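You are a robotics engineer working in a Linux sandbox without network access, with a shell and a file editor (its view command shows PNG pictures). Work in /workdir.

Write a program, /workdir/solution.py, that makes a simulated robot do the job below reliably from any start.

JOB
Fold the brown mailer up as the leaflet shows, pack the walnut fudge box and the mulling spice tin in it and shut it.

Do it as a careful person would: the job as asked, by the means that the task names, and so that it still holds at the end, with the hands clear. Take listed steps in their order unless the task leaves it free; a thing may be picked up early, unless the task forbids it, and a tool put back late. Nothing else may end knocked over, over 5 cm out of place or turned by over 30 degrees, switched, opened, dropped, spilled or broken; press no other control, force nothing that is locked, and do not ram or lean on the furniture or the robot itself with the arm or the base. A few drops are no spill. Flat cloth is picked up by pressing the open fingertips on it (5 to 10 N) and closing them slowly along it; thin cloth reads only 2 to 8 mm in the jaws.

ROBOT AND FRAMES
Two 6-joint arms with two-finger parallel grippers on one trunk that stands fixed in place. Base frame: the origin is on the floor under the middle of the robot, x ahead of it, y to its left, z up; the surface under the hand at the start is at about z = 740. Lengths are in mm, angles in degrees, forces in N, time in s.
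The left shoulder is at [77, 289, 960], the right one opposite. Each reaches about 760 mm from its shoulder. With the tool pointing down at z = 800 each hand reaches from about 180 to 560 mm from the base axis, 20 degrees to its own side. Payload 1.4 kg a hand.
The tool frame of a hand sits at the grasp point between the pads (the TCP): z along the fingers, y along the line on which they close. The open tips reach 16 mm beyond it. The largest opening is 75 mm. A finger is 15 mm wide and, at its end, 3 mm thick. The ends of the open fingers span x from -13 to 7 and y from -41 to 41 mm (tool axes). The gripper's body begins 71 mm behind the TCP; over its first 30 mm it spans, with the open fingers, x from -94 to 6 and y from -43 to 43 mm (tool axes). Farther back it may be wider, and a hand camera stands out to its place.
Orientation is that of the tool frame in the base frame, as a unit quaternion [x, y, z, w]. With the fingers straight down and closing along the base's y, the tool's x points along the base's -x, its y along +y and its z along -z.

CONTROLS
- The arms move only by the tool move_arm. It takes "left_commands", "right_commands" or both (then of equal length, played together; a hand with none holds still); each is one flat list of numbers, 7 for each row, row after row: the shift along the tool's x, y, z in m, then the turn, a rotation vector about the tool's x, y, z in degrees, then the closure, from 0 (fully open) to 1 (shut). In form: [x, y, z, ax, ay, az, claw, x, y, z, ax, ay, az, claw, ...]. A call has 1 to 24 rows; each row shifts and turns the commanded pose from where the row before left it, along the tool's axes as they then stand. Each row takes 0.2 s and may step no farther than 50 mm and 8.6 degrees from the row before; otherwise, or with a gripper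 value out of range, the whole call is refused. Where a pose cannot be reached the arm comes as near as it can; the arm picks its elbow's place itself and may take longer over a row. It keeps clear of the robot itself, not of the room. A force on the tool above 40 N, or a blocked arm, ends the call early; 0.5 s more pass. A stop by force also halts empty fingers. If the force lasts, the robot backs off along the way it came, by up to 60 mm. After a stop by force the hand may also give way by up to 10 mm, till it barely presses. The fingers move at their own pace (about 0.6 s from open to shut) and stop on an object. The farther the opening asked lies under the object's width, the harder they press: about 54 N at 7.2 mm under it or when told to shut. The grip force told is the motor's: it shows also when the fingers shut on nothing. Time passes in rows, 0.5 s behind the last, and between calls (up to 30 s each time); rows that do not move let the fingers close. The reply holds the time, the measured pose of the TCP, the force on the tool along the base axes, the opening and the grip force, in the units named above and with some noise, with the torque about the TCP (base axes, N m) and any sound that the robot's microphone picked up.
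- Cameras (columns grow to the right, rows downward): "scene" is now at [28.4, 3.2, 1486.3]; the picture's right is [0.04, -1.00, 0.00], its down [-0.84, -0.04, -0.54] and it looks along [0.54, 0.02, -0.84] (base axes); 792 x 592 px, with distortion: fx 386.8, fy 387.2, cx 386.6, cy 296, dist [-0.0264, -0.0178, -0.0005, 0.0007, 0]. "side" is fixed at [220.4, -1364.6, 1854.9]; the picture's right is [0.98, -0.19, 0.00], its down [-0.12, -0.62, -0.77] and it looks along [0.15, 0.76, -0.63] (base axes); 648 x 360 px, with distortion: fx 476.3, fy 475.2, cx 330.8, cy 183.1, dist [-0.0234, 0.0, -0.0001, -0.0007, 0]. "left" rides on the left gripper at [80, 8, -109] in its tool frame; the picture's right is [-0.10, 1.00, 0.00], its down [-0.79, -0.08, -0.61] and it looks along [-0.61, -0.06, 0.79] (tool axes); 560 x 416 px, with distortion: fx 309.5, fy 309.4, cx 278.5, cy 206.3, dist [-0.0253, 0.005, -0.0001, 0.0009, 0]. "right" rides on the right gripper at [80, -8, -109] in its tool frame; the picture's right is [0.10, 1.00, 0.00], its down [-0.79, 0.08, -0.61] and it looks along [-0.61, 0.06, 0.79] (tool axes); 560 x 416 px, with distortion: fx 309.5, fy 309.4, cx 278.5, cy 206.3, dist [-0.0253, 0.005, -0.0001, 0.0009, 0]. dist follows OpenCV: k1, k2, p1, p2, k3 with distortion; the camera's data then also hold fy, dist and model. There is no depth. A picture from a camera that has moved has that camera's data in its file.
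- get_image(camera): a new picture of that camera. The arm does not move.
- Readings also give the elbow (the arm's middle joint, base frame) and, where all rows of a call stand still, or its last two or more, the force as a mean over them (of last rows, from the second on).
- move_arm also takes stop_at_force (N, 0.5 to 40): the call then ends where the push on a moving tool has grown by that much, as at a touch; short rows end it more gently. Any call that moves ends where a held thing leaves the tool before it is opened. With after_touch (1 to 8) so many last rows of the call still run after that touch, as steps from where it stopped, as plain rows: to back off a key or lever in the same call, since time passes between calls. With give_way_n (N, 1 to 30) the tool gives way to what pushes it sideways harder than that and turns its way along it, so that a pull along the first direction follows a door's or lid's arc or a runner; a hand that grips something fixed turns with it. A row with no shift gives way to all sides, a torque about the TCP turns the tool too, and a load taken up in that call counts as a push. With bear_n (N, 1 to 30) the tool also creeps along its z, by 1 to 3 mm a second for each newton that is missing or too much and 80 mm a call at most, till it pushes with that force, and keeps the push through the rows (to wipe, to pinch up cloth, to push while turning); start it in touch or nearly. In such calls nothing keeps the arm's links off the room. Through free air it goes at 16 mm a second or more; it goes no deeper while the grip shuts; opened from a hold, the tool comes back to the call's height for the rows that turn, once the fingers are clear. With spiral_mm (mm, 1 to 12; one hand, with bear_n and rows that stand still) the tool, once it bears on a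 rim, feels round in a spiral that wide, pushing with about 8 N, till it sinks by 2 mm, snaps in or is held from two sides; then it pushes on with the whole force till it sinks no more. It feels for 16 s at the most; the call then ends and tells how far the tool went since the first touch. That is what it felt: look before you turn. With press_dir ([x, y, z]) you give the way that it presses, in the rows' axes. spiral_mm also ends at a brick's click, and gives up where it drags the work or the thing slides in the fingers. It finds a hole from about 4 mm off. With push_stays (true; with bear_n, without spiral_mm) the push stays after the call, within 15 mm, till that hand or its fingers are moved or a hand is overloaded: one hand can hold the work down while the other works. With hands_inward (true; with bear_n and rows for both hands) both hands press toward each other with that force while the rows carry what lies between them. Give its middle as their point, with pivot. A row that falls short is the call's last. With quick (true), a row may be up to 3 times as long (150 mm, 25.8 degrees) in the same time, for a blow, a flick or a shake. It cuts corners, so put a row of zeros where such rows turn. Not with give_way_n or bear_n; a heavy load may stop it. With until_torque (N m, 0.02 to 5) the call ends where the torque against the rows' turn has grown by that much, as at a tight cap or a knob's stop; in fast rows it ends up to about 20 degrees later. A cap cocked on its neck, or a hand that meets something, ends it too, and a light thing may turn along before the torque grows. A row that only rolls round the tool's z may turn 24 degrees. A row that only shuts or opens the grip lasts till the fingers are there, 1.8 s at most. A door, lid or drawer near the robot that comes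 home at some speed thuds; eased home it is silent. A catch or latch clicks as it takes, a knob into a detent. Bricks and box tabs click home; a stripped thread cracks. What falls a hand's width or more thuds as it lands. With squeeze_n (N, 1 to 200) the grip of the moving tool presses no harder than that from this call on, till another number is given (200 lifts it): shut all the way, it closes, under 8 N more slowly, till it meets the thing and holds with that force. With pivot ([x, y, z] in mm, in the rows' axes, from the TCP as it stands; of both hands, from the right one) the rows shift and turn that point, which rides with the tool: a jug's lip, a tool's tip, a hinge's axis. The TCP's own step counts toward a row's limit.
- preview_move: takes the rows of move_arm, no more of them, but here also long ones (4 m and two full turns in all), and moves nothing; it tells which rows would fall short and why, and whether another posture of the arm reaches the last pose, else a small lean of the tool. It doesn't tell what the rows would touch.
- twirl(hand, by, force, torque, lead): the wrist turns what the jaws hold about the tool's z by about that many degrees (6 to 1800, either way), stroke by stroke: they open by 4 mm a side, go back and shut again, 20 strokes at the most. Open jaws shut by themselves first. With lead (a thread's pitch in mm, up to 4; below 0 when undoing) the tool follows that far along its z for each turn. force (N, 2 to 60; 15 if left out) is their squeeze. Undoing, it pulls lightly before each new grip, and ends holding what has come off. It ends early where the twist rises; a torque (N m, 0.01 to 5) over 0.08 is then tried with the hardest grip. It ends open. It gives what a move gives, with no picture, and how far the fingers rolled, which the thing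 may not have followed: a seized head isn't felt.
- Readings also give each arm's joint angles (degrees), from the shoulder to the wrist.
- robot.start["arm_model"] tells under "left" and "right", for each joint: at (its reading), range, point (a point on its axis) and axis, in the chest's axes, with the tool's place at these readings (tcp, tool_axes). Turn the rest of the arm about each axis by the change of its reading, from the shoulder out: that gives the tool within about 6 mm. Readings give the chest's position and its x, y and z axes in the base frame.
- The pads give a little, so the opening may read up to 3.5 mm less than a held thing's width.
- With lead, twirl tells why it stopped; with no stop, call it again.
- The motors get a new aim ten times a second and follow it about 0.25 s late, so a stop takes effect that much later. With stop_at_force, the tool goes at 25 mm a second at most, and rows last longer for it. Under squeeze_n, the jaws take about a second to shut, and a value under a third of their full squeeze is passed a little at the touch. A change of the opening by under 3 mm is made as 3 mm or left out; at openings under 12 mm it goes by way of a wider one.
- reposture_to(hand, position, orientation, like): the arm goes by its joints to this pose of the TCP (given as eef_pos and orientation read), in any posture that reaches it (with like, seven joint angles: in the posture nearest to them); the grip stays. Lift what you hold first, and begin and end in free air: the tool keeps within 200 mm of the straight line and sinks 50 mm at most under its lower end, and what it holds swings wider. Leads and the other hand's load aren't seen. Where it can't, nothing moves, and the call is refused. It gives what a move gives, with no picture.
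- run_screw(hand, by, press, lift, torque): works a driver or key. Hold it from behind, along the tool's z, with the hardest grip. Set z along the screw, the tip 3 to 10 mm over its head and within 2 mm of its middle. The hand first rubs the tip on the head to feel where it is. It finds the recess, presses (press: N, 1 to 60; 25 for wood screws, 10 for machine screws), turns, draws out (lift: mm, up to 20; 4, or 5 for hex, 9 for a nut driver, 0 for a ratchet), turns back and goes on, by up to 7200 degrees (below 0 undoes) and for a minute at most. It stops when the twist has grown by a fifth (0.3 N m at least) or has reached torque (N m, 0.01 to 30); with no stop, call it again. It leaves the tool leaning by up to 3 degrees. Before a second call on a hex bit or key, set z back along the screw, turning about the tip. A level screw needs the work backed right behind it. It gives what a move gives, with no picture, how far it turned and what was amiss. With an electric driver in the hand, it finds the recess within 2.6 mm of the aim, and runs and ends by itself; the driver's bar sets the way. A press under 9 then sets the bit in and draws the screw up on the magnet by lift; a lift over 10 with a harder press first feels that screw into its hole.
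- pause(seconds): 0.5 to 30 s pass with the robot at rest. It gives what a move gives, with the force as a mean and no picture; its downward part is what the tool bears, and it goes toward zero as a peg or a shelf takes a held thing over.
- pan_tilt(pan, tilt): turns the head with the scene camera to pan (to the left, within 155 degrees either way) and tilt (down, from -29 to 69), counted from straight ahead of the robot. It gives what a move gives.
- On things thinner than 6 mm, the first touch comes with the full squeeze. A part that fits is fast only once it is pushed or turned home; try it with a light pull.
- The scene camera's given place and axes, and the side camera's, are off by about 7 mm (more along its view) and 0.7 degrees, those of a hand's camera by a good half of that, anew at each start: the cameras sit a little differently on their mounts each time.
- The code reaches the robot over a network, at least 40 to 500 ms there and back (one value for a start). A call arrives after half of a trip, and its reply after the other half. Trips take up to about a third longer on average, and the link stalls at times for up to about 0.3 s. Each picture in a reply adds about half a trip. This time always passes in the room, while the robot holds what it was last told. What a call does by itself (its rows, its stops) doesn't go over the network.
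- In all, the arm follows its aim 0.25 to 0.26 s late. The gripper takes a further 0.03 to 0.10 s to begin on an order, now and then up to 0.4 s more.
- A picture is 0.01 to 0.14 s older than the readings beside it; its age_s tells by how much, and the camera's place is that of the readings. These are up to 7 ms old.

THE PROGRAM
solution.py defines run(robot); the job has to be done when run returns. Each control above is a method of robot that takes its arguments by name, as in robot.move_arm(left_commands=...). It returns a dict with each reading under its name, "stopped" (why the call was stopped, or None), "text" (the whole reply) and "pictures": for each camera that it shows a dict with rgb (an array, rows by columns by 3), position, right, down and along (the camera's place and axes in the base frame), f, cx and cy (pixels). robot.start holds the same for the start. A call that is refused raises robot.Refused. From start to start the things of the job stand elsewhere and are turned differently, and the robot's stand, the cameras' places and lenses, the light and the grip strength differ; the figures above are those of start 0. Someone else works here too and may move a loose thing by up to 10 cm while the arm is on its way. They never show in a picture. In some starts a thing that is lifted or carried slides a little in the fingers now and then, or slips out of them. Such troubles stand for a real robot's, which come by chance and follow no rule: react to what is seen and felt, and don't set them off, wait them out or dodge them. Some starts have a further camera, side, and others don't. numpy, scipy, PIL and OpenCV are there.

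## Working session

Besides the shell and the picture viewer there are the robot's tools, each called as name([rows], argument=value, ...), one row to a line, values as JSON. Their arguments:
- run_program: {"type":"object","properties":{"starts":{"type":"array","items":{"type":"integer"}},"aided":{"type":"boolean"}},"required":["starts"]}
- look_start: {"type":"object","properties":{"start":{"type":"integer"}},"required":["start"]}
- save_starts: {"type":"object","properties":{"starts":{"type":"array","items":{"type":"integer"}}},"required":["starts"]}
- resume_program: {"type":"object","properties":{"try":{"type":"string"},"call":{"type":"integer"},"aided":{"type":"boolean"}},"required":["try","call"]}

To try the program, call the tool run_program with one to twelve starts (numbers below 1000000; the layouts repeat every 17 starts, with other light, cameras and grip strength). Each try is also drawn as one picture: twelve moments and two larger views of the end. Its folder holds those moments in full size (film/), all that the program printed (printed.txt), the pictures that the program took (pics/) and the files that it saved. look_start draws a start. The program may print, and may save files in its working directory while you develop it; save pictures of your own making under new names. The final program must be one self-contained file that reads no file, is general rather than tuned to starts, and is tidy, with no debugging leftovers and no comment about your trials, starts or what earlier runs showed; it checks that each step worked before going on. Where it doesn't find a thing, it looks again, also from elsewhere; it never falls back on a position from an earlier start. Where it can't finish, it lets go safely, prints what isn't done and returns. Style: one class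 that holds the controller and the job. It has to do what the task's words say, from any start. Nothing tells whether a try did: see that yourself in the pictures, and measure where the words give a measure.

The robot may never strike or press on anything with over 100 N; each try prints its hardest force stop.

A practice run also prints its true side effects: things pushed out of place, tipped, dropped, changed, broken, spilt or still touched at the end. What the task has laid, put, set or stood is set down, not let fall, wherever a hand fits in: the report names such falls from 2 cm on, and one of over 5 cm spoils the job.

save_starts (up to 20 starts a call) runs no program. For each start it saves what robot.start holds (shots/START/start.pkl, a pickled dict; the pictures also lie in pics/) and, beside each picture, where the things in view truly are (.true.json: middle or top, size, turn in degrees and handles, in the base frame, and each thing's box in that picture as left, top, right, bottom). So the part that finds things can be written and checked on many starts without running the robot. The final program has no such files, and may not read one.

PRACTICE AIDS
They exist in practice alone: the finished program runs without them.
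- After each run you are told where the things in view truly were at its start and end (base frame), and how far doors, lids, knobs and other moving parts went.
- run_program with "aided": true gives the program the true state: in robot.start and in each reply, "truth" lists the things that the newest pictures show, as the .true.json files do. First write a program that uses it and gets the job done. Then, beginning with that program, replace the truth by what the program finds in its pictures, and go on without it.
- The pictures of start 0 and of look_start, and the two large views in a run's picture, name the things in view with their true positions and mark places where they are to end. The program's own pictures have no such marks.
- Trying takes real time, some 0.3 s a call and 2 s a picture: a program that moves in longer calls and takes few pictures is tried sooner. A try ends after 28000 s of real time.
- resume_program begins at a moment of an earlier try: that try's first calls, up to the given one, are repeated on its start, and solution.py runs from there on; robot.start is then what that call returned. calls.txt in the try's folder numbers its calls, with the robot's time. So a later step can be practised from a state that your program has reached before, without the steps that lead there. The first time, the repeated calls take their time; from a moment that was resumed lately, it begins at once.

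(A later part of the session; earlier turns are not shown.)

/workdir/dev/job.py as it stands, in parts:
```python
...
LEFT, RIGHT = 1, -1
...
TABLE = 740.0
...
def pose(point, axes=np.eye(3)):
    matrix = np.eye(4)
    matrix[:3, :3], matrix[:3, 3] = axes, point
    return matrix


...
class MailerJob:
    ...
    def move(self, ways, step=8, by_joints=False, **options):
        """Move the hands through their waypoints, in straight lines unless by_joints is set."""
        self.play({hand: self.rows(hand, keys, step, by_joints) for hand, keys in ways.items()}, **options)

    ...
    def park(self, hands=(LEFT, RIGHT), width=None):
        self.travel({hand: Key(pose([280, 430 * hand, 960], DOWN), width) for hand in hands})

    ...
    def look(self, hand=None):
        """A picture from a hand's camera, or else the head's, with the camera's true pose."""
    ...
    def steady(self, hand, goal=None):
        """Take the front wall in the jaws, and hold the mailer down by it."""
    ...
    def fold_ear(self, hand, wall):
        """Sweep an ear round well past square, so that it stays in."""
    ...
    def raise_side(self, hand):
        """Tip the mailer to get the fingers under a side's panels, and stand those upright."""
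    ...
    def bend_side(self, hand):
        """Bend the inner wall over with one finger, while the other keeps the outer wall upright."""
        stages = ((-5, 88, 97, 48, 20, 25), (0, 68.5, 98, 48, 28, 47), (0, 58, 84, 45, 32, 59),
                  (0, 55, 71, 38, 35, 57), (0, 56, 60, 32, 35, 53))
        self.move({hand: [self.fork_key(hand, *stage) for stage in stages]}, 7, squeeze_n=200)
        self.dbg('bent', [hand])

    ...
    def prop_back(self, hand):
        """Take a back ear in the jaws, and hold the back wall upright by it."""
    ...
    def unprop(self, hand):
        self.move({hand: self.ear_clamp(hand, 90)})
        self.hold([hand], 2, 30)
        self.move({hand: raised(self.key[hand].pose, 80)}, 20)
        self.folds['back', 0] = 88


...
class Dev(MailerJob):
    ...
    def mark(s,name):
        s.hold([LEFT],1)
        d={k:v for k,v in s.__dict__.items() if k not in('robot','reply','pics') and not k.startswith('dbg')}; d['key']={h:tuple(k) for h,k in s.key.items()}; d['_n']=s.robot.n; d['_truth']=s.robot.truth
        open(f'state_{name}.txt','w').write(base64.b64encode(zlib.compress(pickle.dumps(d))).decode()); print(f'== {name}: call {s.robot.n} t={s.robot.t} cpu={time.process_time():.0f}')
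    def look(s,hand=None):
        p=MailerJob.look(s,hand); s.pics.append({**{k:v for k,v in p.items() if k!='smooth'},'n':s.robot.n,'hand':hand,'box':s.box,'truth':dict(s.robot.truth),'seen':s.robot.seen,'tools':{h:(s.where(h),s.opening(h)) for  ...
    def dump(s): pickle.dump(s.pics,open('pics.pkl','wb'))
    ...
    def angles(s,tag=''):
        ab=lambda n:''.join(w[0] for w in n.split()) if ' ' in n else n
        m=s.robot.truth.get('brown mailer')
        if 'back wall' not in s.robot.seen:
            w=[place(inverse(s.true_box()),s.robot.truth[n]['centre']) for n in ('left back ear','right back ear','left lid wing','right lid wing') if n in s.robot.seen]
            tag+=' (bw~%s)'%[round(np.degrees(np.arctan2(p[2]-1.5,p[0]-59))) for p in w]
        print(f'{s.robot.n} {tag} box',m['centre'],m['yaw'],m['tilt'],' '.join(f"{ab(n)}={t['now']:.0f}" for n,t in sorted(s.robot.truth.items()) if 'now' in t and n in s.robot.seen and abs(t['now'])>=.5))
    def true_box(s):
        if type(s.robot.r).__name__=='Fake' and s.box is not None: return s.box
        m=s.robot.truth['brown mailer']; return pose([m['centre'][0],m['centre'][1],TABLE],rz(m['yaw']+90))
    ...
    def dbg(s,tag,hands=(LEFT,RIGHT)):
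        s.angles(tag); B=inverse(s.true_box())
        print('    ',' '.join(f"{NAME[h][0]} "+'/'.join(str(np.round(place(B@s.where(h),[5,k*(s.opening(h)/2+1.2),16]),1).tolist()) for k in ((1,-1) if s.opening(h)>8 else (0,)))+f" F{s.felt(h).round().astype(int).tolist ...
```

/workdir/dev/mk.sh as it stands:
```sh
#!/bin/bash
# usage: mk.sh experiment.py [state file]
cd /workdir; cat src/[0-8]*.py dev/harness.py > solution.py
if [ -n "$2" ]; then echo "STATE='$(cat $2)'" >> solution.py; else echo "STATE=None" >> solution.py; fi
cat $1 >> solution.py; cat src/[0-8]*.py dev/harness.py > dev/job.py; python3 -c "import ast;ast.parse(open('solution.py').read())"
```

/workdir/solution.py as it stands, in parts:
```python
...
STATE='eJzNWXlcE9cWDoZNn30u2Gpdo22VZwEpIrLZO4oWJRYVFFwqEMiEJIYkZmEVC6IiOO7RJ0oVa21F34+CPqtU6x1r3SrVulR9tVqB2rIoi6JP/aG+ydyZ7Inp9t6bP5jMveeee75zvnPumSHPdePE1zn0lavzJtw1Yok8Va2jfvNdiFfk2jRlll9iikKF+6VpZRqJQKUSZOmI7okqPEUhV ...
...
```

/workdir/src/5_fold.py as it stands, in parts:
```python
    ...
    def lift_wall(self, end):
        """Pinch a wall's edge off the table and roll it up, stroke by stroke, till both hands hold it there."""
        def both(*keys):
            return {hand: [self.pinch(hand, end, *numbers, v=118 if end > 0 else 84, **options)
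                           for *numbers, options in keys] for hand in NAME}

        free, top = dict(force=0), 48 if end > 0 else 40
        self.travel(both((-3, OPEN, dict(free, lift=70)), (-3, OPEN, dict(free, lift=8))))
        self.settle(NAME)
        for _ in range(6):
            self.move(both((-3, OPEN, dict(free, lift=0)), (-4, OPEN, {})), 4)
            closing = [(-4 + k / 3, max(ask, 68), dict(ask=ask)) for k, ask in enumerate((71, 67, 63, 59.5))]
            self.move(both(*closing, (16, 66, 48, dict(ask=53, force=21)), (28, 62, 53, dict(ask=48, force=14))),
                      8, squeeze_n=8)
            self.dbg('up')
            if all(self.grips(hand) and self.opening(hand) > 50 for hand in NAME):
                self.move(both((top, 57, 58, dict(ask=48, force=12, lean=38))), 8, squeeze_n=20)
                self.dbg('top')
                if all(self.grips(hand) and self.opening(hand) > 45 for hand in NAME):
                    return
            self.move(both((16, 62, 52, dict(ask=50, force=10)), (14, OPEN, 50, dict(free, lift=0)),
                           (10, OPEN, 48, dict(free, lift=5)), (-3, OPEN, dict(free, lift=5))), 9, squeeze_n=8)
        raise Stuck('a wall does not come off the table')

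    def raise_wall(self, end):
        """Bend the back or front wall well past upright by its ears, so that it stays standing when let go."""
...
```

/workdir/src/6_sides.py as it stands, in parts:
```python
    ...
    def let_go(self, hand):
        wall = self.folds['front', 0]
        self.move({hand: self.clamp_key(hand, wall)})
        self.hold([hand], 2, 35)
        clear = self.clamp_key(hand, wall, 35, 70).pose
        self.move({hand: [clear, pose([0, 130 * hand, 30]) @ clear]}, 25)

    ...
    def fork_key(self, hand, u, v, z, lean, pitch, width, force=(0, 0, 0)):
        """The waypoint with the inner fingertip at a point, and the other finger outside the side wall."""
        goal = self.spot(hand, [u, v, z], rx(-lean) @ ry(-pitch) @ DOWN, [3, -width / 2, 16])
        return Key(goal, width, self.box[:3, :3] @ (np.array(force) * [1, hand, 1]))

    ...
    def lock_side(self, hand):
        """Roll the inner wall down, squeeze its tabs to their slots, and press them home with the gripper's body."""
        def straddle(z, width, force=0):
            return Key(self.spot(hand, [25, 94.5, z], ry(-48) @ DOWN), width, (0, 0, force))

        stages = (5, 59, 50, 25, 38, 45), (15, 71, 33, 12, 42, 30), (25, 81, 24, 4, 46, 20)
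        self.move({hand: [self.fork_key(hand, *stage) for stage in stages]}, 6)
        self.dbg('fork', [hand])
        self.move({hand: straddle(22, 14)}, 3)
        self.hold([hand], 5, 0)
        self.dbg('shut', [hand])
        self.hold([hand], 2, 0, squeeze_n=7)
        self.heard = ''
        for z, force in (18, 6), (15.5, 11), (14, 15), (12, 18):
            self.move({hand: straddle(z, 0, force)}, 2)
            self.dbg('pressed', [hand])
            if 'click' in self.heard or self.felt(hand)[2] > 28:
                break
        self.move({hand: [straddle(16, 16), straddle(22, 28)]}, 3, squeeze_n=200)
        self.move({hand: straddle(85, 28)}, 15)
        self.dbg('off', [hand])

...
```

resume_program(try="042_start9", call=174, aided=true)

```text
start 9: the program ran to its end; ended at 525 s after 69 calls; force stops 0; side effects: none; picture: runs/052_start9/film.png
truly, at the start (base frame, mm): brown mailer middle [405.0, -68.0, 741.0], turned -94.0 degrees; walnut fudge box middle [436.0, 265.0, 750.0], turned -119.0 degrees; brown mailer inside top [409.0, -68.0, 743.0], turned -94.0 degrees; mulling spice tin middle [462.0, -382.0, 749.0], turned -77.0 degrees; brown mailer right outer wall middle [396.0, -198.0, 741.0], turned to -0.0 degrees (shut 90.0, open 0.0); brown mailer right front ear middle [307.0, -183.0, 741.0], turned to -0.0 degrees (shut 90.0, open 0.0); brown mailer right wall top middle [393.0, -233.0, 741.0], turned to 0.0 degrees (shut 90.0, open 0.0); brown mailer right inner wall middle [391.0, -267.0, 741.0], turned to 0.0 degrees (shut 90.0, open 0.0); brown mailer front wall middle [315.0, -62.0, 741.0], turned to 0.0 degrees (shut 90.0, open 0.0); brown mailer right back ear middle [485.0, -195.0,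 741.0], turned to 0.0 degrees (shut 90.0, open 0.0); brown mailer back wall middle [495.0, -74.0, 741.0], turned to -0.0 degrees (shut 90.0, open 0.0); brown mailer right lid wing middle [577.0, -191.0, 741.0], turned to 0.0 degrees (shut 90.0, open 0.0); brown mailer left front ear middle [324.0, 59.0, 741.0], turned to -0.0 degrees (shut 90.0, open 0.0); brown mailer left outer wall middle [414.0, 61.0, 741.0], turned to -0.0 degrees (shut 90.0, open 0.0); brown mailer lid middle [584.0, -81.0, 741.0], turned to -0.0 degrees (shut 90.0, open 0.0); brown mailer left back ear middle [502.0, 47.0, 741.0], turned to 0.0 degrees (shut 90.0, open 0.0)
truly, at the end (base frame, mm): brown mailer middle [401.0, -3.0, 741.0], turned -91.0 degrees; walnut fudge box middle [363.0, 387.0, 750.0], turned -180.0 degrees; brown mailer inside top [405.0, -3.0, 743.0], turned -91.0 degrees; mulling spice tin middle [361.0, -391.0, 749.0], turned 0.0 degrees; brown mailer left inner wall middle [402.0, 107.0, 813.0], turned to 42.9 degrees (shut 90.0, open 0.0); brown mailer right lid wing middle [461.0, -114.0, 863.0], turned to -11.0 degrees (shut 90.0, open 0.0); brown mailer left lid wing middle [462.0, 107.0, 863.0], turned to -5.9 degrees (shut 90.0, open 0.0); brown mailer right wall top middle [399.0, -98.0, 805.0], turned to 81.1 degrees (shut 90.0, open 0.0); brown mailer left outer wall middle [402.0, 116.0, 766.0], turned to 50.7 degrees (shut 90.0, open 0.0); brown mailer right front ear middle [366.0, -98.0, 772.0], turned to 89.5 degrees (shut 90.0, open 0.0); brown mailer left front ear middle [368.0, 93.0, 772.0], turned to 87.9 degrees (shut 90.0, open 0.0); brown mailer right outer wall middle [399.0, -101.0, 773.0], turned to 89.6 degrees (shut 90.0, open 0.0);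 brown mailer right inner wall middle [399.0, -94.0, 775.0], turned to 98.1 degrees (shut 90.0, open 0.0); brown mailer right back ear middle [432.0, -98.0, 771.0], turned to 89.5 degrees (shut 90.0, open 0.0); brown mailer left back ear middle [434.0, 93.0, 771.0], turned to 87.4 degrees (shut 90.0, open 0.0)
truly, parts that move: brown mailer right outer wall turns from 90 (shut) to 0 (open) degrees: -0 at the start, -1.8 to 90.4 on the way, 89.6 at the end; brown mailer right front ear turns from 90 (shut) to 0 (open) degrees: -0 at the start, -9.8 to 150.2 on the way, 89.5 at the end; brown mailer right wall top turns from 90 (shut) to 0 (open) degrees: 0 at the start, 0 to 81.3 on the way, 81.1 at the end; brown mailer right inner wall turns from 90 (shut) to 0 (open) degrees: 0 at the start, 0 to 110 on the way, 98.1 at the end; brown mailer front wall turns from 90 (shut) to 0 (open) degrees: 0 at the start, 0 to 141 on the way, 88.3 at the end; brown mailer right back ear turns from 90 (shut) to 0 (open) degrees: 0 at the start, -1 to 159 on the way, 89.5 at the end; brown mailer back wall turns from 90 (shut) to 0 (open) degrees: -0 at the start, -0 to 133.1 on the way, 90.8 at the end; brown mailer right lid wing turns from 90 (shut) to 0 (open) degrees: 0 at the start, -23.6 to 0 on the way, -11 at the end
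 [403.0, -2.0, 741.0] -89.0 0 bw=91 fw=88 lbe=86 lfe=88 lid=-1 rbe=90 rfe=90 riw=98 rlw=-11 row=90 rwt=81
== side1: call 211 t=467.3 cpu=1
222 tilt box [397.0, -2.0, 760.0] -90.0 4 bw=91 fw=88 lfe=88 low=0 lwt=1 lid=-1 rbe=90 rfe=90 riw=98 row=90 rwt=81
     l [-12.1,242.2,8.4] F[1,1,-1] w0 g45 r [-58.4,-50.0,34.4] F[1,1,-2] w2 g30
224 under box [399.0, -3.0, 742.0] -90.0 1 bw=91 fw=88 lbe=86 lfe=88 liw=4 low=9 lwt=5 rbe=90 rfe=90 riw=98 row=90 rwt=81
     l [-14.7,213.0,5.9] F[2,1,0] w0 g46 r [-59.1,-46.4,20.4] F[1,-1,9] w2 g31
225 side (bw~[132, 130, 91]) box [399.0, -3.0, 742.0] -91.0 1 fw=88 lbe=89 lfe=89 liw=4 llw=-6 low=83 lwt=4 rbe=90 rfe=90 riw=98 row=90 rwt=81
     l [-20.4,107.4,83.5] F[0,1,1] w0 g46
226 bent (bw~[132, 133, 89]) box [400.0, -4.0, 742.0] -91.0 0 fw=88 lbe=90 lfe=90 liw=11 llw=-6 low=90 lwt=89 rbe=90 rfe=90 riw=98 row=90 rwt=81
     l [-3.9,101.5,31.3]/[-3.7,56.2,61.7] F[0,0,1] w52 g0
== bent2: call 227 t=499.2 cpu=2
228 fork (bw~[133, 132, 90]) box [406.0, -8.0, 741.0] -94.0 0 fw=87 lbe=90 lfe=89 liw=64 llw=-6 low=89 lwt=98 rbe=90 rfe=90 riw=98 row=90 rwt=81
     l [8.5,102.9,21.4]/[9.9,78.6,24.6] F[-8,3,12] w22 g18
230 shut (bw~[132, 133, 89]) box [408.0, -9.0, 741.0] -94.0 0 fw=86 lbe=90 lfe=89 liw=67 llw=-6 low=89 lwt=95 rbe=90 rfe=90 riw=98 row=90 rwt=81
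     l [8.9,102.2,22.0]/[10.3,79.0,24.1] F[-9,5,14] w21 g54
232 pressed box [408.0, -9.0, 741.0] -94.0 0 bw=91 fw=86 lbe=90 lfe=89 liw=68 low=89 lwt=94 rbe=90 rfe=90 riw=98 row=90 rwt=81
     l [11.6,102.5,19.9]/[12.9,77.7,21.9] F[-6,0,14] w22 g8
233 pressed box [408.0, -9.0, 741.0] -94.0 0 bw=91 fw=86 lbe=90 lfe=89 liw=69 low=89 lwt=94 rbe=90 rfe=90 riw=98 row=90 rwt=81
     l [13.1,101.6,17.0]/[14.4,75.9,19.4] F[-3,-2,14] w24 g7
234 pressed box [408.0, -9.0, 741.0] -94.0 0 bw=91 fw=86 lbe=90 lfe=89 liw=69 low=89 lwt=94 rbe=90 rfe=90 riw=98 row=90 rwt=81
     l [12.8,101.3,15.9]/[14.1,75.5,18.5] F[-4,-1,22] w24 g8
235 pressed box [408.0, -9.0, 741.0] -94.0 0 bw=91 fw=86 lbe=90 lfe=90 liw=70 low=89 lwt=93 rbe=90 rfe=90 riw=98 row=90 rwt=81
     l [9.9,102.4,11.1]/[11.2,76.6,13.3] F[-4,1,26] w24 g8
237 off (bw~[130, 130, 91]) box [403.0, -4.0, 743.0] -91.0 2 fw=88 lbe=88 lfe=88 liw=47 llw=-6 low=61 lwt=62 rbe=90 rfe=90 riw=98 row=90 rwt=81
     l [12.7,113.3,75.9]/[13.3,83.3,76.6] F[0,0,0] w28 g0
242 free (bw~[133, 132, 90, 89]) box [401.0, -3.0, 741.0] -91.0 0 lbe=87 lfe=88 liw=43 llw=-6 low=51 lwt=55 rbe=90 rfe=90 riw=98 rlw=-11 row=90 rwt=81
== side2: call 243 t=525.4 cpu=2
```

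```bash
cd /workdir && head -40 runs/052_start9/printed.txt | cut -c1-200
```

```text
183 tilt box [397.0, 1.0, 754.0] -90.0 6 bw=60 fw=83 lbe=86 lfe=88 low=3 lwt=1 rbe=89 rfe=84 riw=0 rwt=1
     l [-57.8,51.5,33.8] F[2,-1,0] w2 g30 r [-12.4,-240.4,10.4] F[2,-1,-2] w0 g0
185 under box [397.0, 4.0, 742.0] -90.0 0 bw=60 fw=88 lbe=86 lfe=88 low=1 lwt=1 rbe=89 rfe=84 riw=4 row=7 rwt=4
     l [-58.1,46.4,20.5] F[-2,3,12] w2 g31 r [-10.7,-217.3,5.1] F[1,-2,-2] w0 g0
186 side box [397.0, 4.0, 742.0] -90.0 0 bw=60 fw=88 lbe=86 lfe=88 low=1 lwt=1 rbe=89 rfe=89 riw=4 rlw=-11 row=82 rwt=5
     r [-12.5,-109.9,84.9] F[-1,-2,1] w0 g0
187 bent box [398.0, 4.0, 741.0] -89.0 0 bw=60 fw=88 lbe=86 lfe=88 low=1 lwt=1 rbe=96 rfe=90 riw=54 rlw=-11 row=90 rwt=40
     r [5.5,-54.3,67.9]/[5.9,-100.2,37.0] F[-2,-1,4] w53 g1
190 let go box [398.0, 4.0, 741.0] -89.0 0 bw=61 fw=86 lfe=88 lwt=1 rbe=96 rfe=90 riw=54 rlw=-11 row=90 rwt=42
     r [5.5,-54.8,66.9]/[5.7,-100.8,36.2] F[0,-1,4] w53 g1
194 clamped box [399.0, 2.0, 741.0] -90.0 0 bw=62 fw=84 lbe=90 lfe=88 llw=-6 low=1 lwt=1 rbe=96 rfe=90 riw=54 row=90 rwt=44
     l [36.5,94.2,34.5] F[3,-1,0] w2 g30
195 propped box [399.0, 2.0, 741.0] -90.0 0 bw=92 lbe=91 lfe=88 llw=-6 low=1 lwt=1 rbe=90 rfe=89 riw=54 rlw=-11 row=89 rwt=46
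     l [26.7,93.1,18.4] F[-7,2,25] w2 g31
196 eased box [399.0, 2.0, 741.0] -90.0 0 bw=87 lbe=90 lfe=88 llw=-6 low=1 lwt=1 rbe=89 rfe=89 riw=54 rlw=-11 row=89 rwt=47
     l [27.9,94.3,21.6] F[-3,2,6] w2 g31
== propped: call 197 t=446.4 cpu=1
198 fork box [403.0, 0.0, 741.0] -88.0 0 bw=87 lbe=89 lfe=88 llw=-6 low=0 lwt=1 rbe=90 rfe=89 riw=104 rlw=-11 row=89 rwt=64
     r [19.0,-79.8,22.6]/[18.3,-101.3,20.9] F[0,2,2] w19 g1
200 shut box [403.0, 1.0, 741.0] -89.0 0 bw=86 lbe=89 lfe=88 llw=-6 low=0 lwt=1 rbe=90 rfe=90 riw=110 rlw=-11 row=90 rwt=70
     r [20.2,-90.4,19.0]/[20.1,-101.2,19.0] F[0,0,2] w8 g59
202 pressed box [403.0, 1.0, 741.0] -89.0 0 bw=86 lbe=89 lfe=88 llw=-6 low=0 lwt=1 rbe=90 rfe=90 riw=110 rlw=-11 row=90 rwt=70
     r [21.8,-89.8,17.2]/[21.7,-101.4,17.2] F[-6,0,16] w9 g11
203 pressed box [403.0, 1.0, 741.0] -89.0 0 bw=86 lbe=89 lfe=88 llw=-6 low=0 lwt=1 rbe=90 rfe=90 riw=101 rlw=-11 row=90 rwt=79
     r [22.6,-88.4,16.3]/[22.5,-100.0,16.3] F[-3,2,24] w9 g11
  [204] heard: click, click
204 pressed box [403.0, 1.0, 741.0] -89.0 0 bw=86 lbe=89 lfe=88 llw=-6 low=0 lwt=1 rbe=90 rfe=90 riw=100 rlw=-11 row=90 rwt=81
     r [20.4,-89.8,13.1]/[20.2,-101.4,13.2] F[-4,1,29] w9 g10
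206 off box [404.0, -1.0, 742.0] -88.0 0 bw=87 lbe=89 lfe=88 llw=-6 low=0 lwt=1 rbe=90 rfe=90 riw=98 rlw=-11 row=90 rwt=81
     r [14.9,-82.2,76.9]/[13.8,-112.7,77.2] F[0,0,-1] w28 g0
210 free box [403.0, -2.0, 741.0] -89.0 0 bw=91 fw=88 lbe=86 lfe=88 lid=-1 rbe=90 rfe=90 riw=98 rlw=-11 row=90 rwt=81
== side1: call 211 t=467.3 cpu=1
222 tilt box [397.0, -2.0, 760.0] -90.0 4 bw=91 fw=88 lfe=88 low=0 lwt=1 lid=-1 rbe=90 rfe=90 riw=98 row=90 rwt=81
     l [-12.1,242.2,8.4] F[1,1,-1] w0 g45 r [-58.4,-50.0,34.4] F[1,1,-2] w2 g30
224 under box [399.0, -3.0, 742.0] -90.0 1 bw=91 fw=88 lbe=86 lfe=88 liw=4 low=9 lwt=5 rbe=90 rfe=90 riw=98 row=90 rwt=81
     l [-14.7,213.0,5.9] F[2,1,0] w0 g46 r [-59.1,-46.4,20.4] F[1,-1,9] w2 g31
225 side (bw~[132, 130, 91]) box [399.0, -3.0, 742.0] -91.0 1 fw=88 lbe=89 lfe=89 liw=4 llw=-6 low=83 lwt=4 rbe=90 rfe=90 riw=98 row=90 rwt=81
     l [-20.4,107.4,83.5] F[0,1,1] w0 g46
226 bent (bw~[132, 133, 89]) box [400.0, -4.0, 742.0] -91.0 0 fw=88 lbe=90 lfe=90 liw=11 llw=-6 low=90 lwt=89 rbe=90 rfe=90 riw=98 row=90 rwt=81
     l [-3.9,101.5,31.3]/[-3.7,56.2,61.7] F[0,0,1] w52 g0
```

View /workdir/runs/052_start9/film.png

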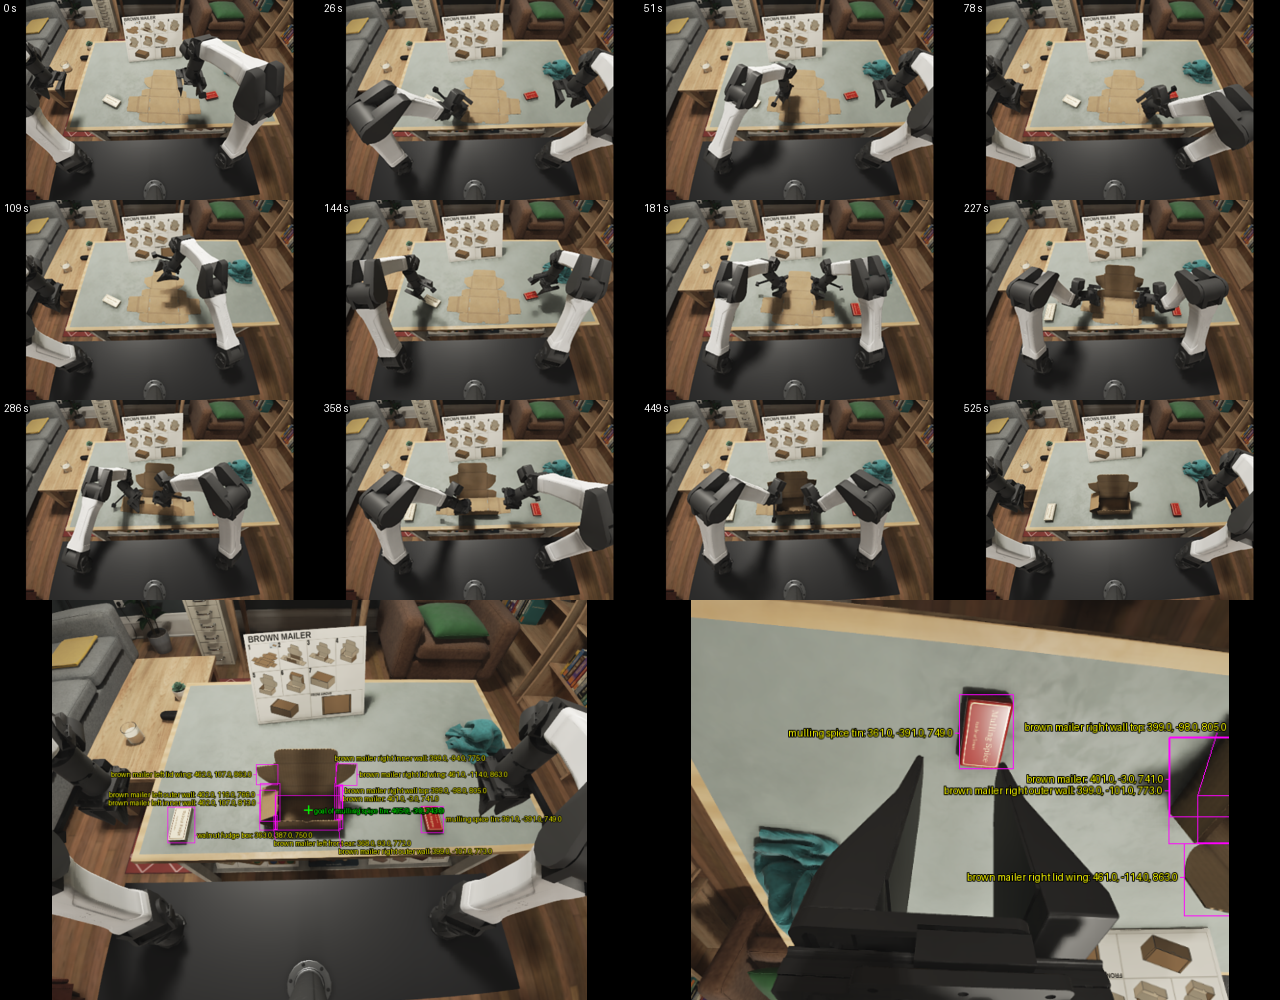

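```bash
cd /workdir
python3 - <<'E'
import re
s=open('src/6_sides.py').read()
s=s.replace("""        stages = (5, 59, 50, 25, 38, 45), (15, 71, 33, 12, 42, 30), (25, 81, 24, 4, 46, 20)
        self.move({hand: [self.fork_key(hand, *stage) for stage in stages]}, 6)
        self.dbg('fork', [hand])
        self.move({hand: straddle(22, 14)}, 3)
""","""        stages = (5, 58, 48, 25, 38, 46), (15, 63, 28, 9, 44, 39), (20, 70, 19, 2, 46, 32)
        self.move({hand: [self.fork_key(hand, *stage) for stage in stages]}, 6)
        self.dbg('low', [hand])
        self.move({hand: self.fork_key(hand, 22, 80, 23, 3, 47, 22)}, 3)
        self.dbg('fork', [hand])
        self.move({hand: straddle(27, 14)}, 3)
        self.dbg('risen', [hand])
""")
open('src/6_sides.py','w').write(s)
E
cat > dev/e28.py <<'E'
def run(robot):
    j=Dev(robot,STATE); h=LEFT
    j.lock_side(h); j.let_go(-h); j.park(); j.look(); j.angles('free'); j.box=j.true_box(); j.mark('side2'); j.dump()
E
dev/mk.sh dev/e28.py runs/052_start9/state_bent2.txt && timeout 300 python3 dev/fake.py 9 2>&1 | tail -2 | cut -c1-200
```

```text
243 free box [400.0, -4.0, 742.0] -91.0 0 bw=91 fw=88 lbe=90 lfe=90 liw=10 llw=-6 low=90 lwt=89 lid=-1 rbe=90 rfe=90 riw=98 rlw=-11 row=90 rwt=81
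== side2: call 244 t=25.4 cpu=1
```

resume_program(try="052_start9", call=227, aided=true)

```text
start 9: the program ran to its end; ended at 527 s after 17 calls; force stops 0; side effects: none; picture: runs/053_start9/film.png
truly, at the start (base frame, mm): brown mailer middle [405.0, -68.0, 741.0], turned -94.0 degrees; walnut fudge box middle [436.0, 265.0, 750.0], turned -119.0 degrees; brown mailer inside top [409.0, -68.0, 743.0], turned -94.0 degrees; mulling spice tin middle [462.0, -382.0, 749.0], turned -77.0 degrees; brown mailer right outer wall middle [396.0, -198.0, 741.0], turned to -0.0 degrees (shut 90.0, open 0.0); brown mailer right front ear middle [307.0, -183.0, 741.0], turned to -0.0 degrees (shut 90.0, open 0.0); brown mailer right wall top middle [393.0, -233.0, 741.0], turned to 0.0 degrees (shut 90.0, open 0.0); brown mailer right inner wall middle [391.0, -267.0, 741.0], turned to 0.0 degrees (shut 90.0, open 0.0); brown mailer front wall middle [315.0, -62.0, 741.0], turned to 0.0 degrees (shut 90.0, open 0.0); brown mailer right back ear middle [485.0, -195.0, 741.0], turned to 0.0 degrees (shut 90.0, open 0.0); brown mailer back wall middle [495.0, -74.0, 741.0], turned to -0.0 degrees (shut 90.0, open 0.0); brown mailer right lid wing middle [577.0, -191.0, 741.0], turned to 0.0 degrees (shut 90.0, open 0.0); brown mailer left front ear middle [324.0, 59.0, 741.0], turned to -0.0 degrees (shut 90.0, open 0.0); brown mailer left outer wall middle [414.0, 61.0, 741.0], turned to -0.0 degrees (shut 90.0, open 0.0); brown mailer lid middle [584.0, -81.0, 741.0], turned to -0.0 degrees (shut 90.0, open 0.0); brown mailer left back ear middle [502.0, 47.0, 741.0], turned to 0.0 degrees (shut 90.0, open 0.0)
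truly, at the end (base frame, mm): brown mailer middle [394.0, -3.0, 741.0], turned -90.0 degrees; walnut fudge box middle [363.0, 387.0, 750.0], turned -180.0 degrees; brown mailer inside top [398.0, -3.0, 743.0], turned -90.0 degrees; mulling spice tin middle [361.0, -391.0, 749.0], turned 0.0 degrees; brown mailer right lid wing middle [456.0, -113.0, 863.0], turned to -11.0 degrees (shut 90.0, open 0.0); brown mailer left lid wing middle [456.0, 107.0, 863.0], turned to -5.9 degrees (shut 90.0, open 0.0); brown mailer right wall top middle [394.0, -98.0, 805.0], turned to 81.2 degrees (shut 90.0, open 0.0); brown mailer left wall top middle [395.0, 92.0, 805.0], turned to 81.3 degrees (shut 90.0, open 0.0); brown mailer right front ear middle [360.0, -98.0, 772.0], turned to 89.5 degrees (shut 90.0, open 0.0); brown mailer left front ear middle [362.0, 93.0, 772.0], turned to 89.5 degrees (shut 90.0, open 0.0); brown mailer right outer wall middle [394.0, -101.0, 773.0], turned to 89.6 degrees (shut 90.0, open 0.0); brown mailer left outer wall middle [395.0, 96.0, 773.0], turned to 89.6 degrees (shut 90.0, open 0.0); brown mailer right inner wall middle [394.0, -94.0, 775.0], turned to 98.1 degrees (shut 90.0, open 0.0); brown mailer left inner wall middle [395.0, 89.0, 775.0], turned to 98.0 degrees (shut 90.0, open 0.0); brown mailer right back ear middle [426.0, -98.0, 771.0], turned to 89.5 degrees (shut 90.0, open 0.0); brown mailer left back ear middle [428.0, 92.0, 771.0], turned to 89.5 degrees (shut 90.0, open 0.0)
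truly, parts that move: brown mailer right outer wall turns from 90 (shut) to 0 (open) degrees: -0 at the start, -0 to 90.4 on the way, 89.6 at the end; brown mailer right front ear turns from 90 (shut) to 0 (open) degrees: -0 at the start, -0 to 90.2 on the way, 89.5 at the end; brown mailer right wall top turns from 90 (shut) to 0 (open) degrees: 0 at the start, 0 to 81.3 on the way, 81.2 at the end; brown mailer right inner wall turns from 90 (shut) to 0 (open) degrees: 0 at the start, 0 to 110 on the way, 98.1 at the end; brown mailer front wall turns from 90 (shut) to 0 (open) degrees: 0 at the start, 0 to 89.1 on the way, 89.1 at the end; brown mailer right back ear turns from 90 (shut) to 0 (open) degrees: 0 at the start, 0 to 96.2 on the way, 89.5 at the end; brown mailer back wall turns from 90 (shut) to 0 (open) degrees: -0 at the start, -0 to 91.6 on the way, 90.7 at the end; brown mailer right lid wing turns from 90 (shut) to 0 (open) degrees: 0 at the start, -11 to 0 on the way, -11 at the end
228 low box [400.0, -5.0, 742.0] -91.0 0 bw=91 fw=88 lbe=90 lfe=90 liw=56 low=90 lwt=99 rbe=90 rfe=90 riw=98 row=90 rwt=81
     l [16.1,102.6,15.7]/[16.5,68.6,18.5] F[-1,-1,0] w32 g1
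  [229] stopped in row 3 (left hand): the held thing left the tool; the commanded pose is now the measured one
  [230] stopped in row 1 (left hand): the held thing left the tool; the commanded pose is now the measured one
231 fork (bw~[131, 131, 89]) box [398.0, -3.0, 742.0] -91.0 1 fw=88 lbe=90 lfe=89 liw=87 llw=-6 low=89 lwt=81 rbe=90 rfe=90 riw=98 row=90 rwt=81
     l [16.4,103.6,19.2]/[17.1,79.7,21.3] F[0,0,-1] w22 g0
  [232] stopped in row 2 (left hand): the held thing left the tool; the commanded pose is now the measured one
233 risen (bw~[130, 132, 90]) box [397.0, -3.0, 742.0] -90.0 1 fw=88 lbe=90 lfe=90 liw=106 llw=-6 low=90 lwt=70 rbe=90 rfe=90 riw=98 row=90 rwt=81
     l [20.0,104.1,23.2]/[20.2,86.9,23.7] F[1,-1,-1] w15 g0
234 shut (bw~[131, 131, 90]) box [397.0, -3.0, 742.0] -90.0 1 fw=88 lbe=90 lfe=90 liw=108 llw=-6 low=90 lwt=72 rbe=90 rfe=90 riw=98 row=90 rwt=81
     l [19.7,102.0,23.6]/[19.6,91.0,23.8] F[0,-4,0] w9 g59
  [236] heard: click, click
236 pressed (bw~[131, 132, 89]) box [397.0, -3.0, 741.0] -90.0 0 fw=87 lbe=90 lfe=90 liw=100 llw=-6 low=90 lwt=81 rbe=90 rfe=90 riw=98 row=90 rwt=81
     l [22.3,101.7,17.4]/[22.3,89.6,17.6] F[-3,-2,8] w10 g6
238 off (bw~[130, 131, 90]) box [397.0, -3.0, 743.0] -90.0 2 fw=89 lbe=90 lfe=90 liw=98 llw=-6 low=90 lwt=81 rbe=90 rfe=90 riw=98 row=90 rwt=81
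     l [21.2,114.7,80.0]/[21.8,84.1,80.7] F[0,-2,-2] w28 g0
243 free (bw~[130, 132, 89, 89]) box [394.0, -3.0, 741.0] -90.0 0 lbe=90 lfe=90 liw=98 llw=-6 low=90 lwt=81 rbe=90 rfe=90 riw=98 rlw=-11 row=90 rwt=81
== side2: call 244 t=526.8 cpu=1
```

```bash
cd /workdir
python3 - <<'E'
import json
d=json.load(open('shots/9/pics/000_scene.true.json'))
print([k for k in d])
for t in d['things'][:5]: print(t)
for k in d:
    if k!='things': print(k,d[k])
E
python3 - <<'E'
import pickle,cv2,numpy as np
P=pickle.load(open('/workdir/runs/053_start9/pics.pkl','rb'))
p=P[-1]; print(p['truth']['inside'])
im=p['rgb'][...,::-1]
a=cv2.resize(im[60:220,260:460],None,fx=4,fy=4,interpolation=cv2.INTER_CUBIC); b=cv2.resize(im[230:390,280:480],None,fx=4,fy=4,interpolation=cv2.INTER_CUBIC)
cv2.imwrite('/workdir/tmp/a.png',np.hstack([a,b]))
E
```

```text
['time_s', 'things']
{'name': 'brown mailer', 'centre': [405.0, -68.0, 741.0], 'size': [196.0, 118.0, 3.0], 'yaw': -94.0, 'tilt': 0, 'foot_top_z': [740.0, 743.0], 'box': [360, 285, 455, 338]}
{'name': 'walnut fudge box', 'centre': [436.0, 265.0, 750.0], 'size': [110.0, 52.0, 20.0], 'yaw': -119.0, 'tilt': 0, 'foot_top_z': [740.0, 760.0], 'box': [225, 278, 282, 321]}
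{'name': 'brown mailer inside', 'top': [409.0, -68.0, 743.0], 'size': [152.0, 91.0], 'yaw': -94.0}
{'name': 'mulling spice tin', 'centre': [462.0, -382.0, 749.0], 'size': [85.0, 50.0, 18.0], 'yaw': -77.0, 'tilt': 0, 'foot_top_z': [740.0, 758.0], 'box': [530, 269, 570, 297]}
{'name': 'brown mailer right outer wall', 'centre': [396.0, -198.0, 741.0], 'moves': 'turns', 'axis': [-1.0, 0.07, 0.0], 'pivot': [398.0, -166.0, 741.0], 'now': -0.0, 'shut_open': [90.0, 0.0], 'box': [453, 288, 486, 340]}
time_s 0.0
{'name': 'brown mailer inside', 'top': [398.0, -3.0, 743.0], 'size': [152.0, 91.0], 'yaw': -90.0}
```

View /workdir/tmp/a.png

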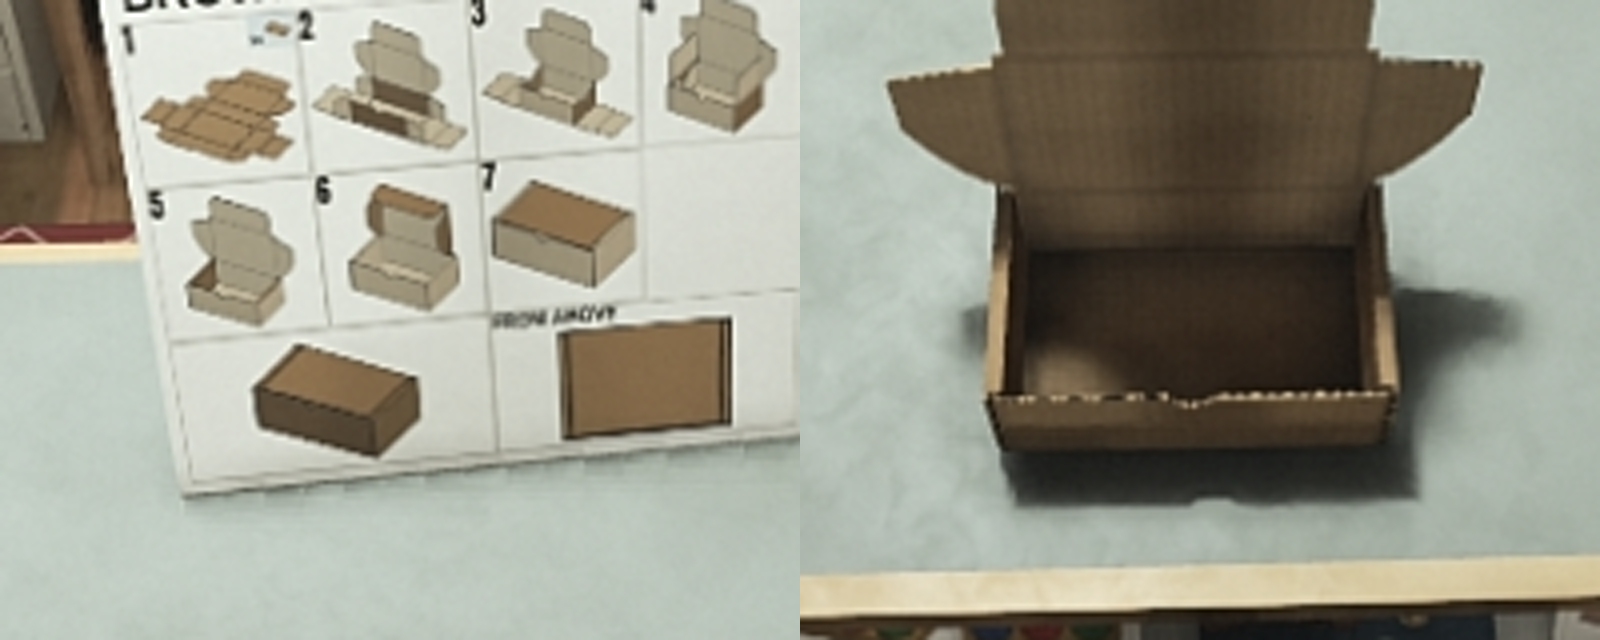

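```bash
cd /workdir && python3 - <<'E'
s=open('src/5_fold.py').read()
s=s.replace("""(16, 66, 48, dict(ask=53, force=21)), (28, 62, 53, dict(ask=48, force=14))),
                      8, squeeze_n=8)""","""(16, 66, 48, dict(ask=53, force=21)), (24, 65, 48, dict(ask=50, force=20))),
                      7, squeeze_n=8)""")
s=s.replace("""both((top, 57, 58, dict(ask=48, force=12, lean=38))), 8, squeeze_n=20)""","""both((top, 60, 54, dict(ask=46, force=16, lean=38))), 7, squeeze_n=16)""")
open('src/5_fold.py','w').write(s)
E
cat > dev/e29.py <<'E'
def run(robot):
    j=Dev(robot,STATE)
    try: job(j)
    except Stuck as e: print('STUCK',e); j.dbg('stuck')
    j.dump()
def job(j):
    j.look(); j.box=j.true_box()
    for end in (1,-1):
        j.raise_wall(end); j.park(); j.look(); j.angles('parked'); j.box=j.true_box(); j.mark('w%d'%end)
    j.folds={('front',0):max(70,j.robot.truth.get('front wall',{'now':84})['now'])+3,('back',0):66}
    for h in (LEFT,RIGHT):
        j.steady(-h,pose([400,0,TABLE]) if h==LEFT else None); j.dbg('steady',[-h])
        for wall in ('back','front'): j.fold_ear(h,wall)
        j.park([h]); j.let_go(-h); j.look(); j.angles('free'); j.box=j.true_box()
    j.mark('ears'); h=RIGHT; j.folds['back',0]=60
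    j.steady(-h); j.raise_side(h); j.bend_side(h); j.let_go(-h); j.prop_back(-h); j.mark('propped'); j.lock_side(h); j.unprop(-h); j.park([-h]); j.angles('free'); j.box=j.true_box(); j.mark('side1')
    if 'click' not in j.heard: return
    h=LEFT; j.steady(-h,pose([400,0,TABLE])); j.raise_side(h); j.bend_side(h); j.mark('bent2'); j.lock_side(h); j.let_go(-h); j.park(); j.look(); j.angles('free'); j.box=j.true_box(); j.mark('side2')
E
dev/mk.sh dev/e29.py runs/051_start4/state_std.txt && timeout 300 python3 dev/fake.py 4 2>&1 | tail -2 | cut -c1-200
```

```text
113 stuck box [348.0, 1.0, 742.0] -90.0 0 rbe=1
     l [124.2,118.0,3.9]/[47.0,118.0,8.0] F[0,0,0] w75 g5 r [47.0,-118.0,8.0]/[124.2,-118.0,3.9] F[0,0,0] w75 g5
```

resume_program(try="051_start4", call=92, aided=true)

```text
start 4: the program ran to its end; ended at 545 s after 147 calls; force stops 0; side effects: none; picture: runs/054_start4/film.png
truly, at the start (base frame, mm): brown mailer middle [272.0, -24.0, 741.0], turned -107.0 degrees; walnut fudge box middle [328.0, 281.0, 750.0], turned -102.0 degrees; brown mailer inside top [276.0, -25.0, 743.0], turned -107.0 degrees; mulling spice tin middle [344.0, -349.0, 749.0], turned -73.0 degrees; brown mailer left outer wall middle [309.0, 101.0, 741.0], turned to -0.0 degrees (shut 90.0, open 0.0); brown mailer left wall top middle [319.0, 134.0, 741.0], turned to 0.0 degrees (shut 90.0, open 0.0); brown mailer left inner wall middle [329.0, 167.0, 741.0], turned to 0.0 degrees (shut 90.0, open 0.0); brown mailer left back ear middle [392.0, 67.0, 741.0], turned to 0.0 degrees (shut 90.0, open 0.0); brown mailer left front ear middle [221.0, 118.0, 741.0], turned to -0.0 degrees (shut 90.0, open 0.0); brown mailer back wall middle [359.0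, -49.0, 741.0], turned to -0.0 degrees (shut 90.0, open 0.0); brown mailer front wall middle [186.0, 2.0, 741.0], turned to 0.0 degrees (shut 90.0, open 0.0); brown mailer right back ear middle [324.0, -165.0, 741.0], turned to 0.0 degrees (shut 90.0, open 0.0); brown mailer right outer wall middle [236.0, -148.0, 741.0], turned to -0.0 degrees (shut 90.0, open 0.0); brown mailer left lid wing middle [477.0, 31.0, 741.0], turned to 0.0 degrees (shut 90.0, open 0.0); brown mailer right wall top middle [226.0, -182.0, 741.0], turned to 0.0 degrees (shut 90.0, open 0.0); brown mailer right inner wall middle [216.0, -215.0, 741.0], turned to 0.0 degrees (shut 90.0, open 0.0)
truly, at the end (base frame, mm): brown mailer middle [395.0, -1.0, 741.0], turned -90.0 degrees; walnut fudge box middle [359.0, 391.0, 750.0], turned 1.0 degrees; brown mailer inside top [399.0, -1.0, 743.0], turned -90.0 degrees; mulling spice tin middle [365.0, -389.0, 749.0], turned 0.0 degrees; teal t-shirt middle [506.0, -629.0, 774.0], its own corners (two of the hem, then the upper outer ends) [[506.0, -698.0, 742.0], [507.0, -641.0, 741.0], [600.0, -601.0, 741.0], [425.0, -688.0, 745.0]], the middle of its top edge [512.0, -538.0, 741.0], 21% lying open; brown mailer right lid wing middle [456.0, -111.0, 863.0], turned to -9.5 degrees (shut 90.0, open 0.0); brown mailer right wall top middle [395.0, -96.0, 805.0], turned to 80.4 degrees (shut 90.0, open 0.0); brown mailer left lid wing middle [457.0, 109.0, 863.0], turned to -9.6 degrees (shut 90.0, open 0.0); brown mailer right front ear middle [361.0, -96.0, 772.0], turned to 89.5 degrees (shut 90.0, open 0.0); brown mailer left wall top middle [395.0, 94.0, 805.0], turned to 87.1 degrees (shut 90.0, open 0.0); brown mailer right outer wall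 middle [395.0, -100.0, 773.0], turned to 89.6 degrees (shut 90.0, open 0.0); brown mailer left front ear middle [362.0, 94.0, 772.0], turned to 89.5 degrees (shut 90.0, open 0.0); brown mailer right inner wall middle [395.0, -93.0, 775.0], turned to 98.8 degrees (shut 90.0, open 0.0); brown mailer left outer wall middle [395.0, 97.0, 773.0], turned to 89.6 degrees (shut 90.0, open 0.0); brown mailer left inner wall middle [395.0, 90.0, 774.0], turned to 92.3 degrees (shut 90.0, open 0.0); brown mailer right back ear middle [427.0, -96.0, 771.0], turned to 89.5 degrees (shut 90.0, open 0.0)
truly, parts that move: brown mailer left outer wall turns from 90 (shut) to 0 (open) degrees: -0 at the start, -1.4 to 90.2 on the way, 89.6 at the end; brown mailer left wall top turns from 90 (shut) to 0 (open) degrees: 0 at the start, 0 to 98.7 on the way, 87.1 at the end; brown mailer left inner wall turns from 90 (shut) to 0 (open) degrees: 0 at the start, 0 to 108.4 on the way, 92.3 at the end; brown mailer left back ear turns from 90 (shut) to 0 (open) degrees: 0 at the start, -3.2 to 155.4 on the way, 89.5 at the end; brown mailer left front ear turns from 90 (shut) to 0 (open) degrees: -0 at the start, -14.5 to 156.6 on the way, 89.5 at the end; brown mailer back wall turns from 90 (shut) to 0 (open) degrees: -0 at the start, -0 to 130.8 on the way, 90.7 at the end; brown mailer front wall turns from 90 (shut) to 0 (open) degrees: 0 at the start, 0 to 142.1 on the way, 89.1 at the end; brown mailer right back ear turns from 90 (shut) to 0 (open) degrees: 0 at the start, -1.2 to 160.5 on the way, 89.5 at the end
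7.0 0 bw=91 fw=88 lbe=88 lfe=88 lid=-1 rbe=90 rfe=90 riw=99 rlw=-10 row=90 rwt=80
== side1: call 207 t=482.1 cpu=4
218 tilt box [398.0, -2.0, 759.0] -90.0 4 bw=91 fw=88 lfe=88 lwt=1 lid=-1 rbe=90 rfe=90 riw=99 row=90 rwt=80
     l [-12.1,241.9,8.9] F[0,-1,1] w0 g19 r [-60.7,-49.4,33.9] F[1,0,-1] w2 g31
220 under box [401.0, -1.0, 743.0] -90.0 1 bw=91 fw=88 lbe=87 lfe=88 liw=4 low=8 lwt=4 rbe=90 rfe=90 riw=99 row=90 rwt=80
     l [-17.5,211.1,5.1] F[1,2,-2] w0 g19 r [-59.6,-47.4,20.7] F[-1,-1,12] w2 g31
221 side (bw~[130, 131, 90]) box [401.0, -2.0, 743.0] -90.0 2 fw=88 lbe=89 lfe=89 liw=3 llw=-10 low=84 lwt=4 rbe=90 rfe=90 riw=99 row=90 rwt=80
     l [-19.2,105.4,82.3] F[0,1,0] w0 g19
222 bent (bw~[132, 131, 89]) box [402.0, -2.0, 742.0] -91.0 0 fw=87 lbe=90 lfe=90 liw=10 llw=-10 low=90 lwt=91 rbe=90 rfe=90 riw=99 row=90 rwt=80
     l [-5.4,99.8,30.5]/[-5.4,54.2,60.9] F[-1,0,0] w52 g0
== bent2: call 223 t=516.2 cpu=4
224 low box [403.0, -3.0, 742.0] -91.0 0 bw=91 fw=87 lbe=90 lfe=90 liw=58 low=90 lwt=99 rbe=90 rfe=90 riw=99 row=90 rwt=80
     l [12.8,100.8,14.1]/[13.1,67.5,16.4] F[0,1,2] w31 g1
  [225] stopped in row 3 (left hand): the held thing left the tool; the commanded pose is now the measured one
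  [226] stopped in row 1 (left hand): the held thing left the tool; the commanded pose is now the measured one
227 fork box [401.0, -2.0, 742.0] -91.0 1 bw=91 fw=87 lbe=90 lfe=90 liw=100 low=89 lwt=73 rbe=90 rfe=90 riw=99 row=90 rwt=80
     l [15.7,103.9,17.4]/[16.4,79.9,19.1] F[-1,0,0] w22 g0
228 risen box [401.0, -2.0, 743.0] -90.0 1 bw=91 fw=87 lbe=90 lfe=90 liw=100 low=89 lwt=73 rbe=90 rfe=90 riw=99 row=90 rwt=80
     l [17.0,99.7,18.8]/[17.1,82.4,19.5] F[-1,0,0] w15 g7
229 shut (bw~[131, 132, 90]) box [401.0, -2.0, 743.0] -90.0 1 fw=87 lbe=90 lfe=90 liw=108 llw=-10 low=90 lwt=72 rbe=90 rfe=90 riw=99 row=90 rwt=80
     l [17.3,100.3,19.5]/[17.1,89.4,19.6] F[2,-3,0] w8 g59
  [231] heard: click, click
231 pressed box [400.0, -2.0, 741.0] -90.0 0 bw=91 fw=86 lbe=90 lfe=90 liw=98 low=90 lwt=82 rbe=90 rfe=90 riw=99 row=90 rwt=80
     l [20.3,100.1,15.0]/[20.2,88.3,15.1] F[-7,0,17] w9 g5
233 off (bw~[131, 129, 91]) box [400.0, -2.0, 744.0] -91.0 2 fw=89 lbe=90 lfe=90 liw=92 llw=-10 low=90 lwt=87 rbe=90 rfe=90 riw=99 row=90 rwt=80
     l [17.9,110.7,76.6]/[18.7,80.0,77.2] F[0,-1,-2] w28 g0
238 free (bw~[132, 89, 89]) box [395.0, -1.0, 741.0] -90.0 0 lfe=90 liw=92 llw=-10 low=90 lwt=87 rbe=90 rfe=90 riw=99 rlw=-10 row=90 rwt=80
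== side2: call 239 t=545.0 cpu=4
```

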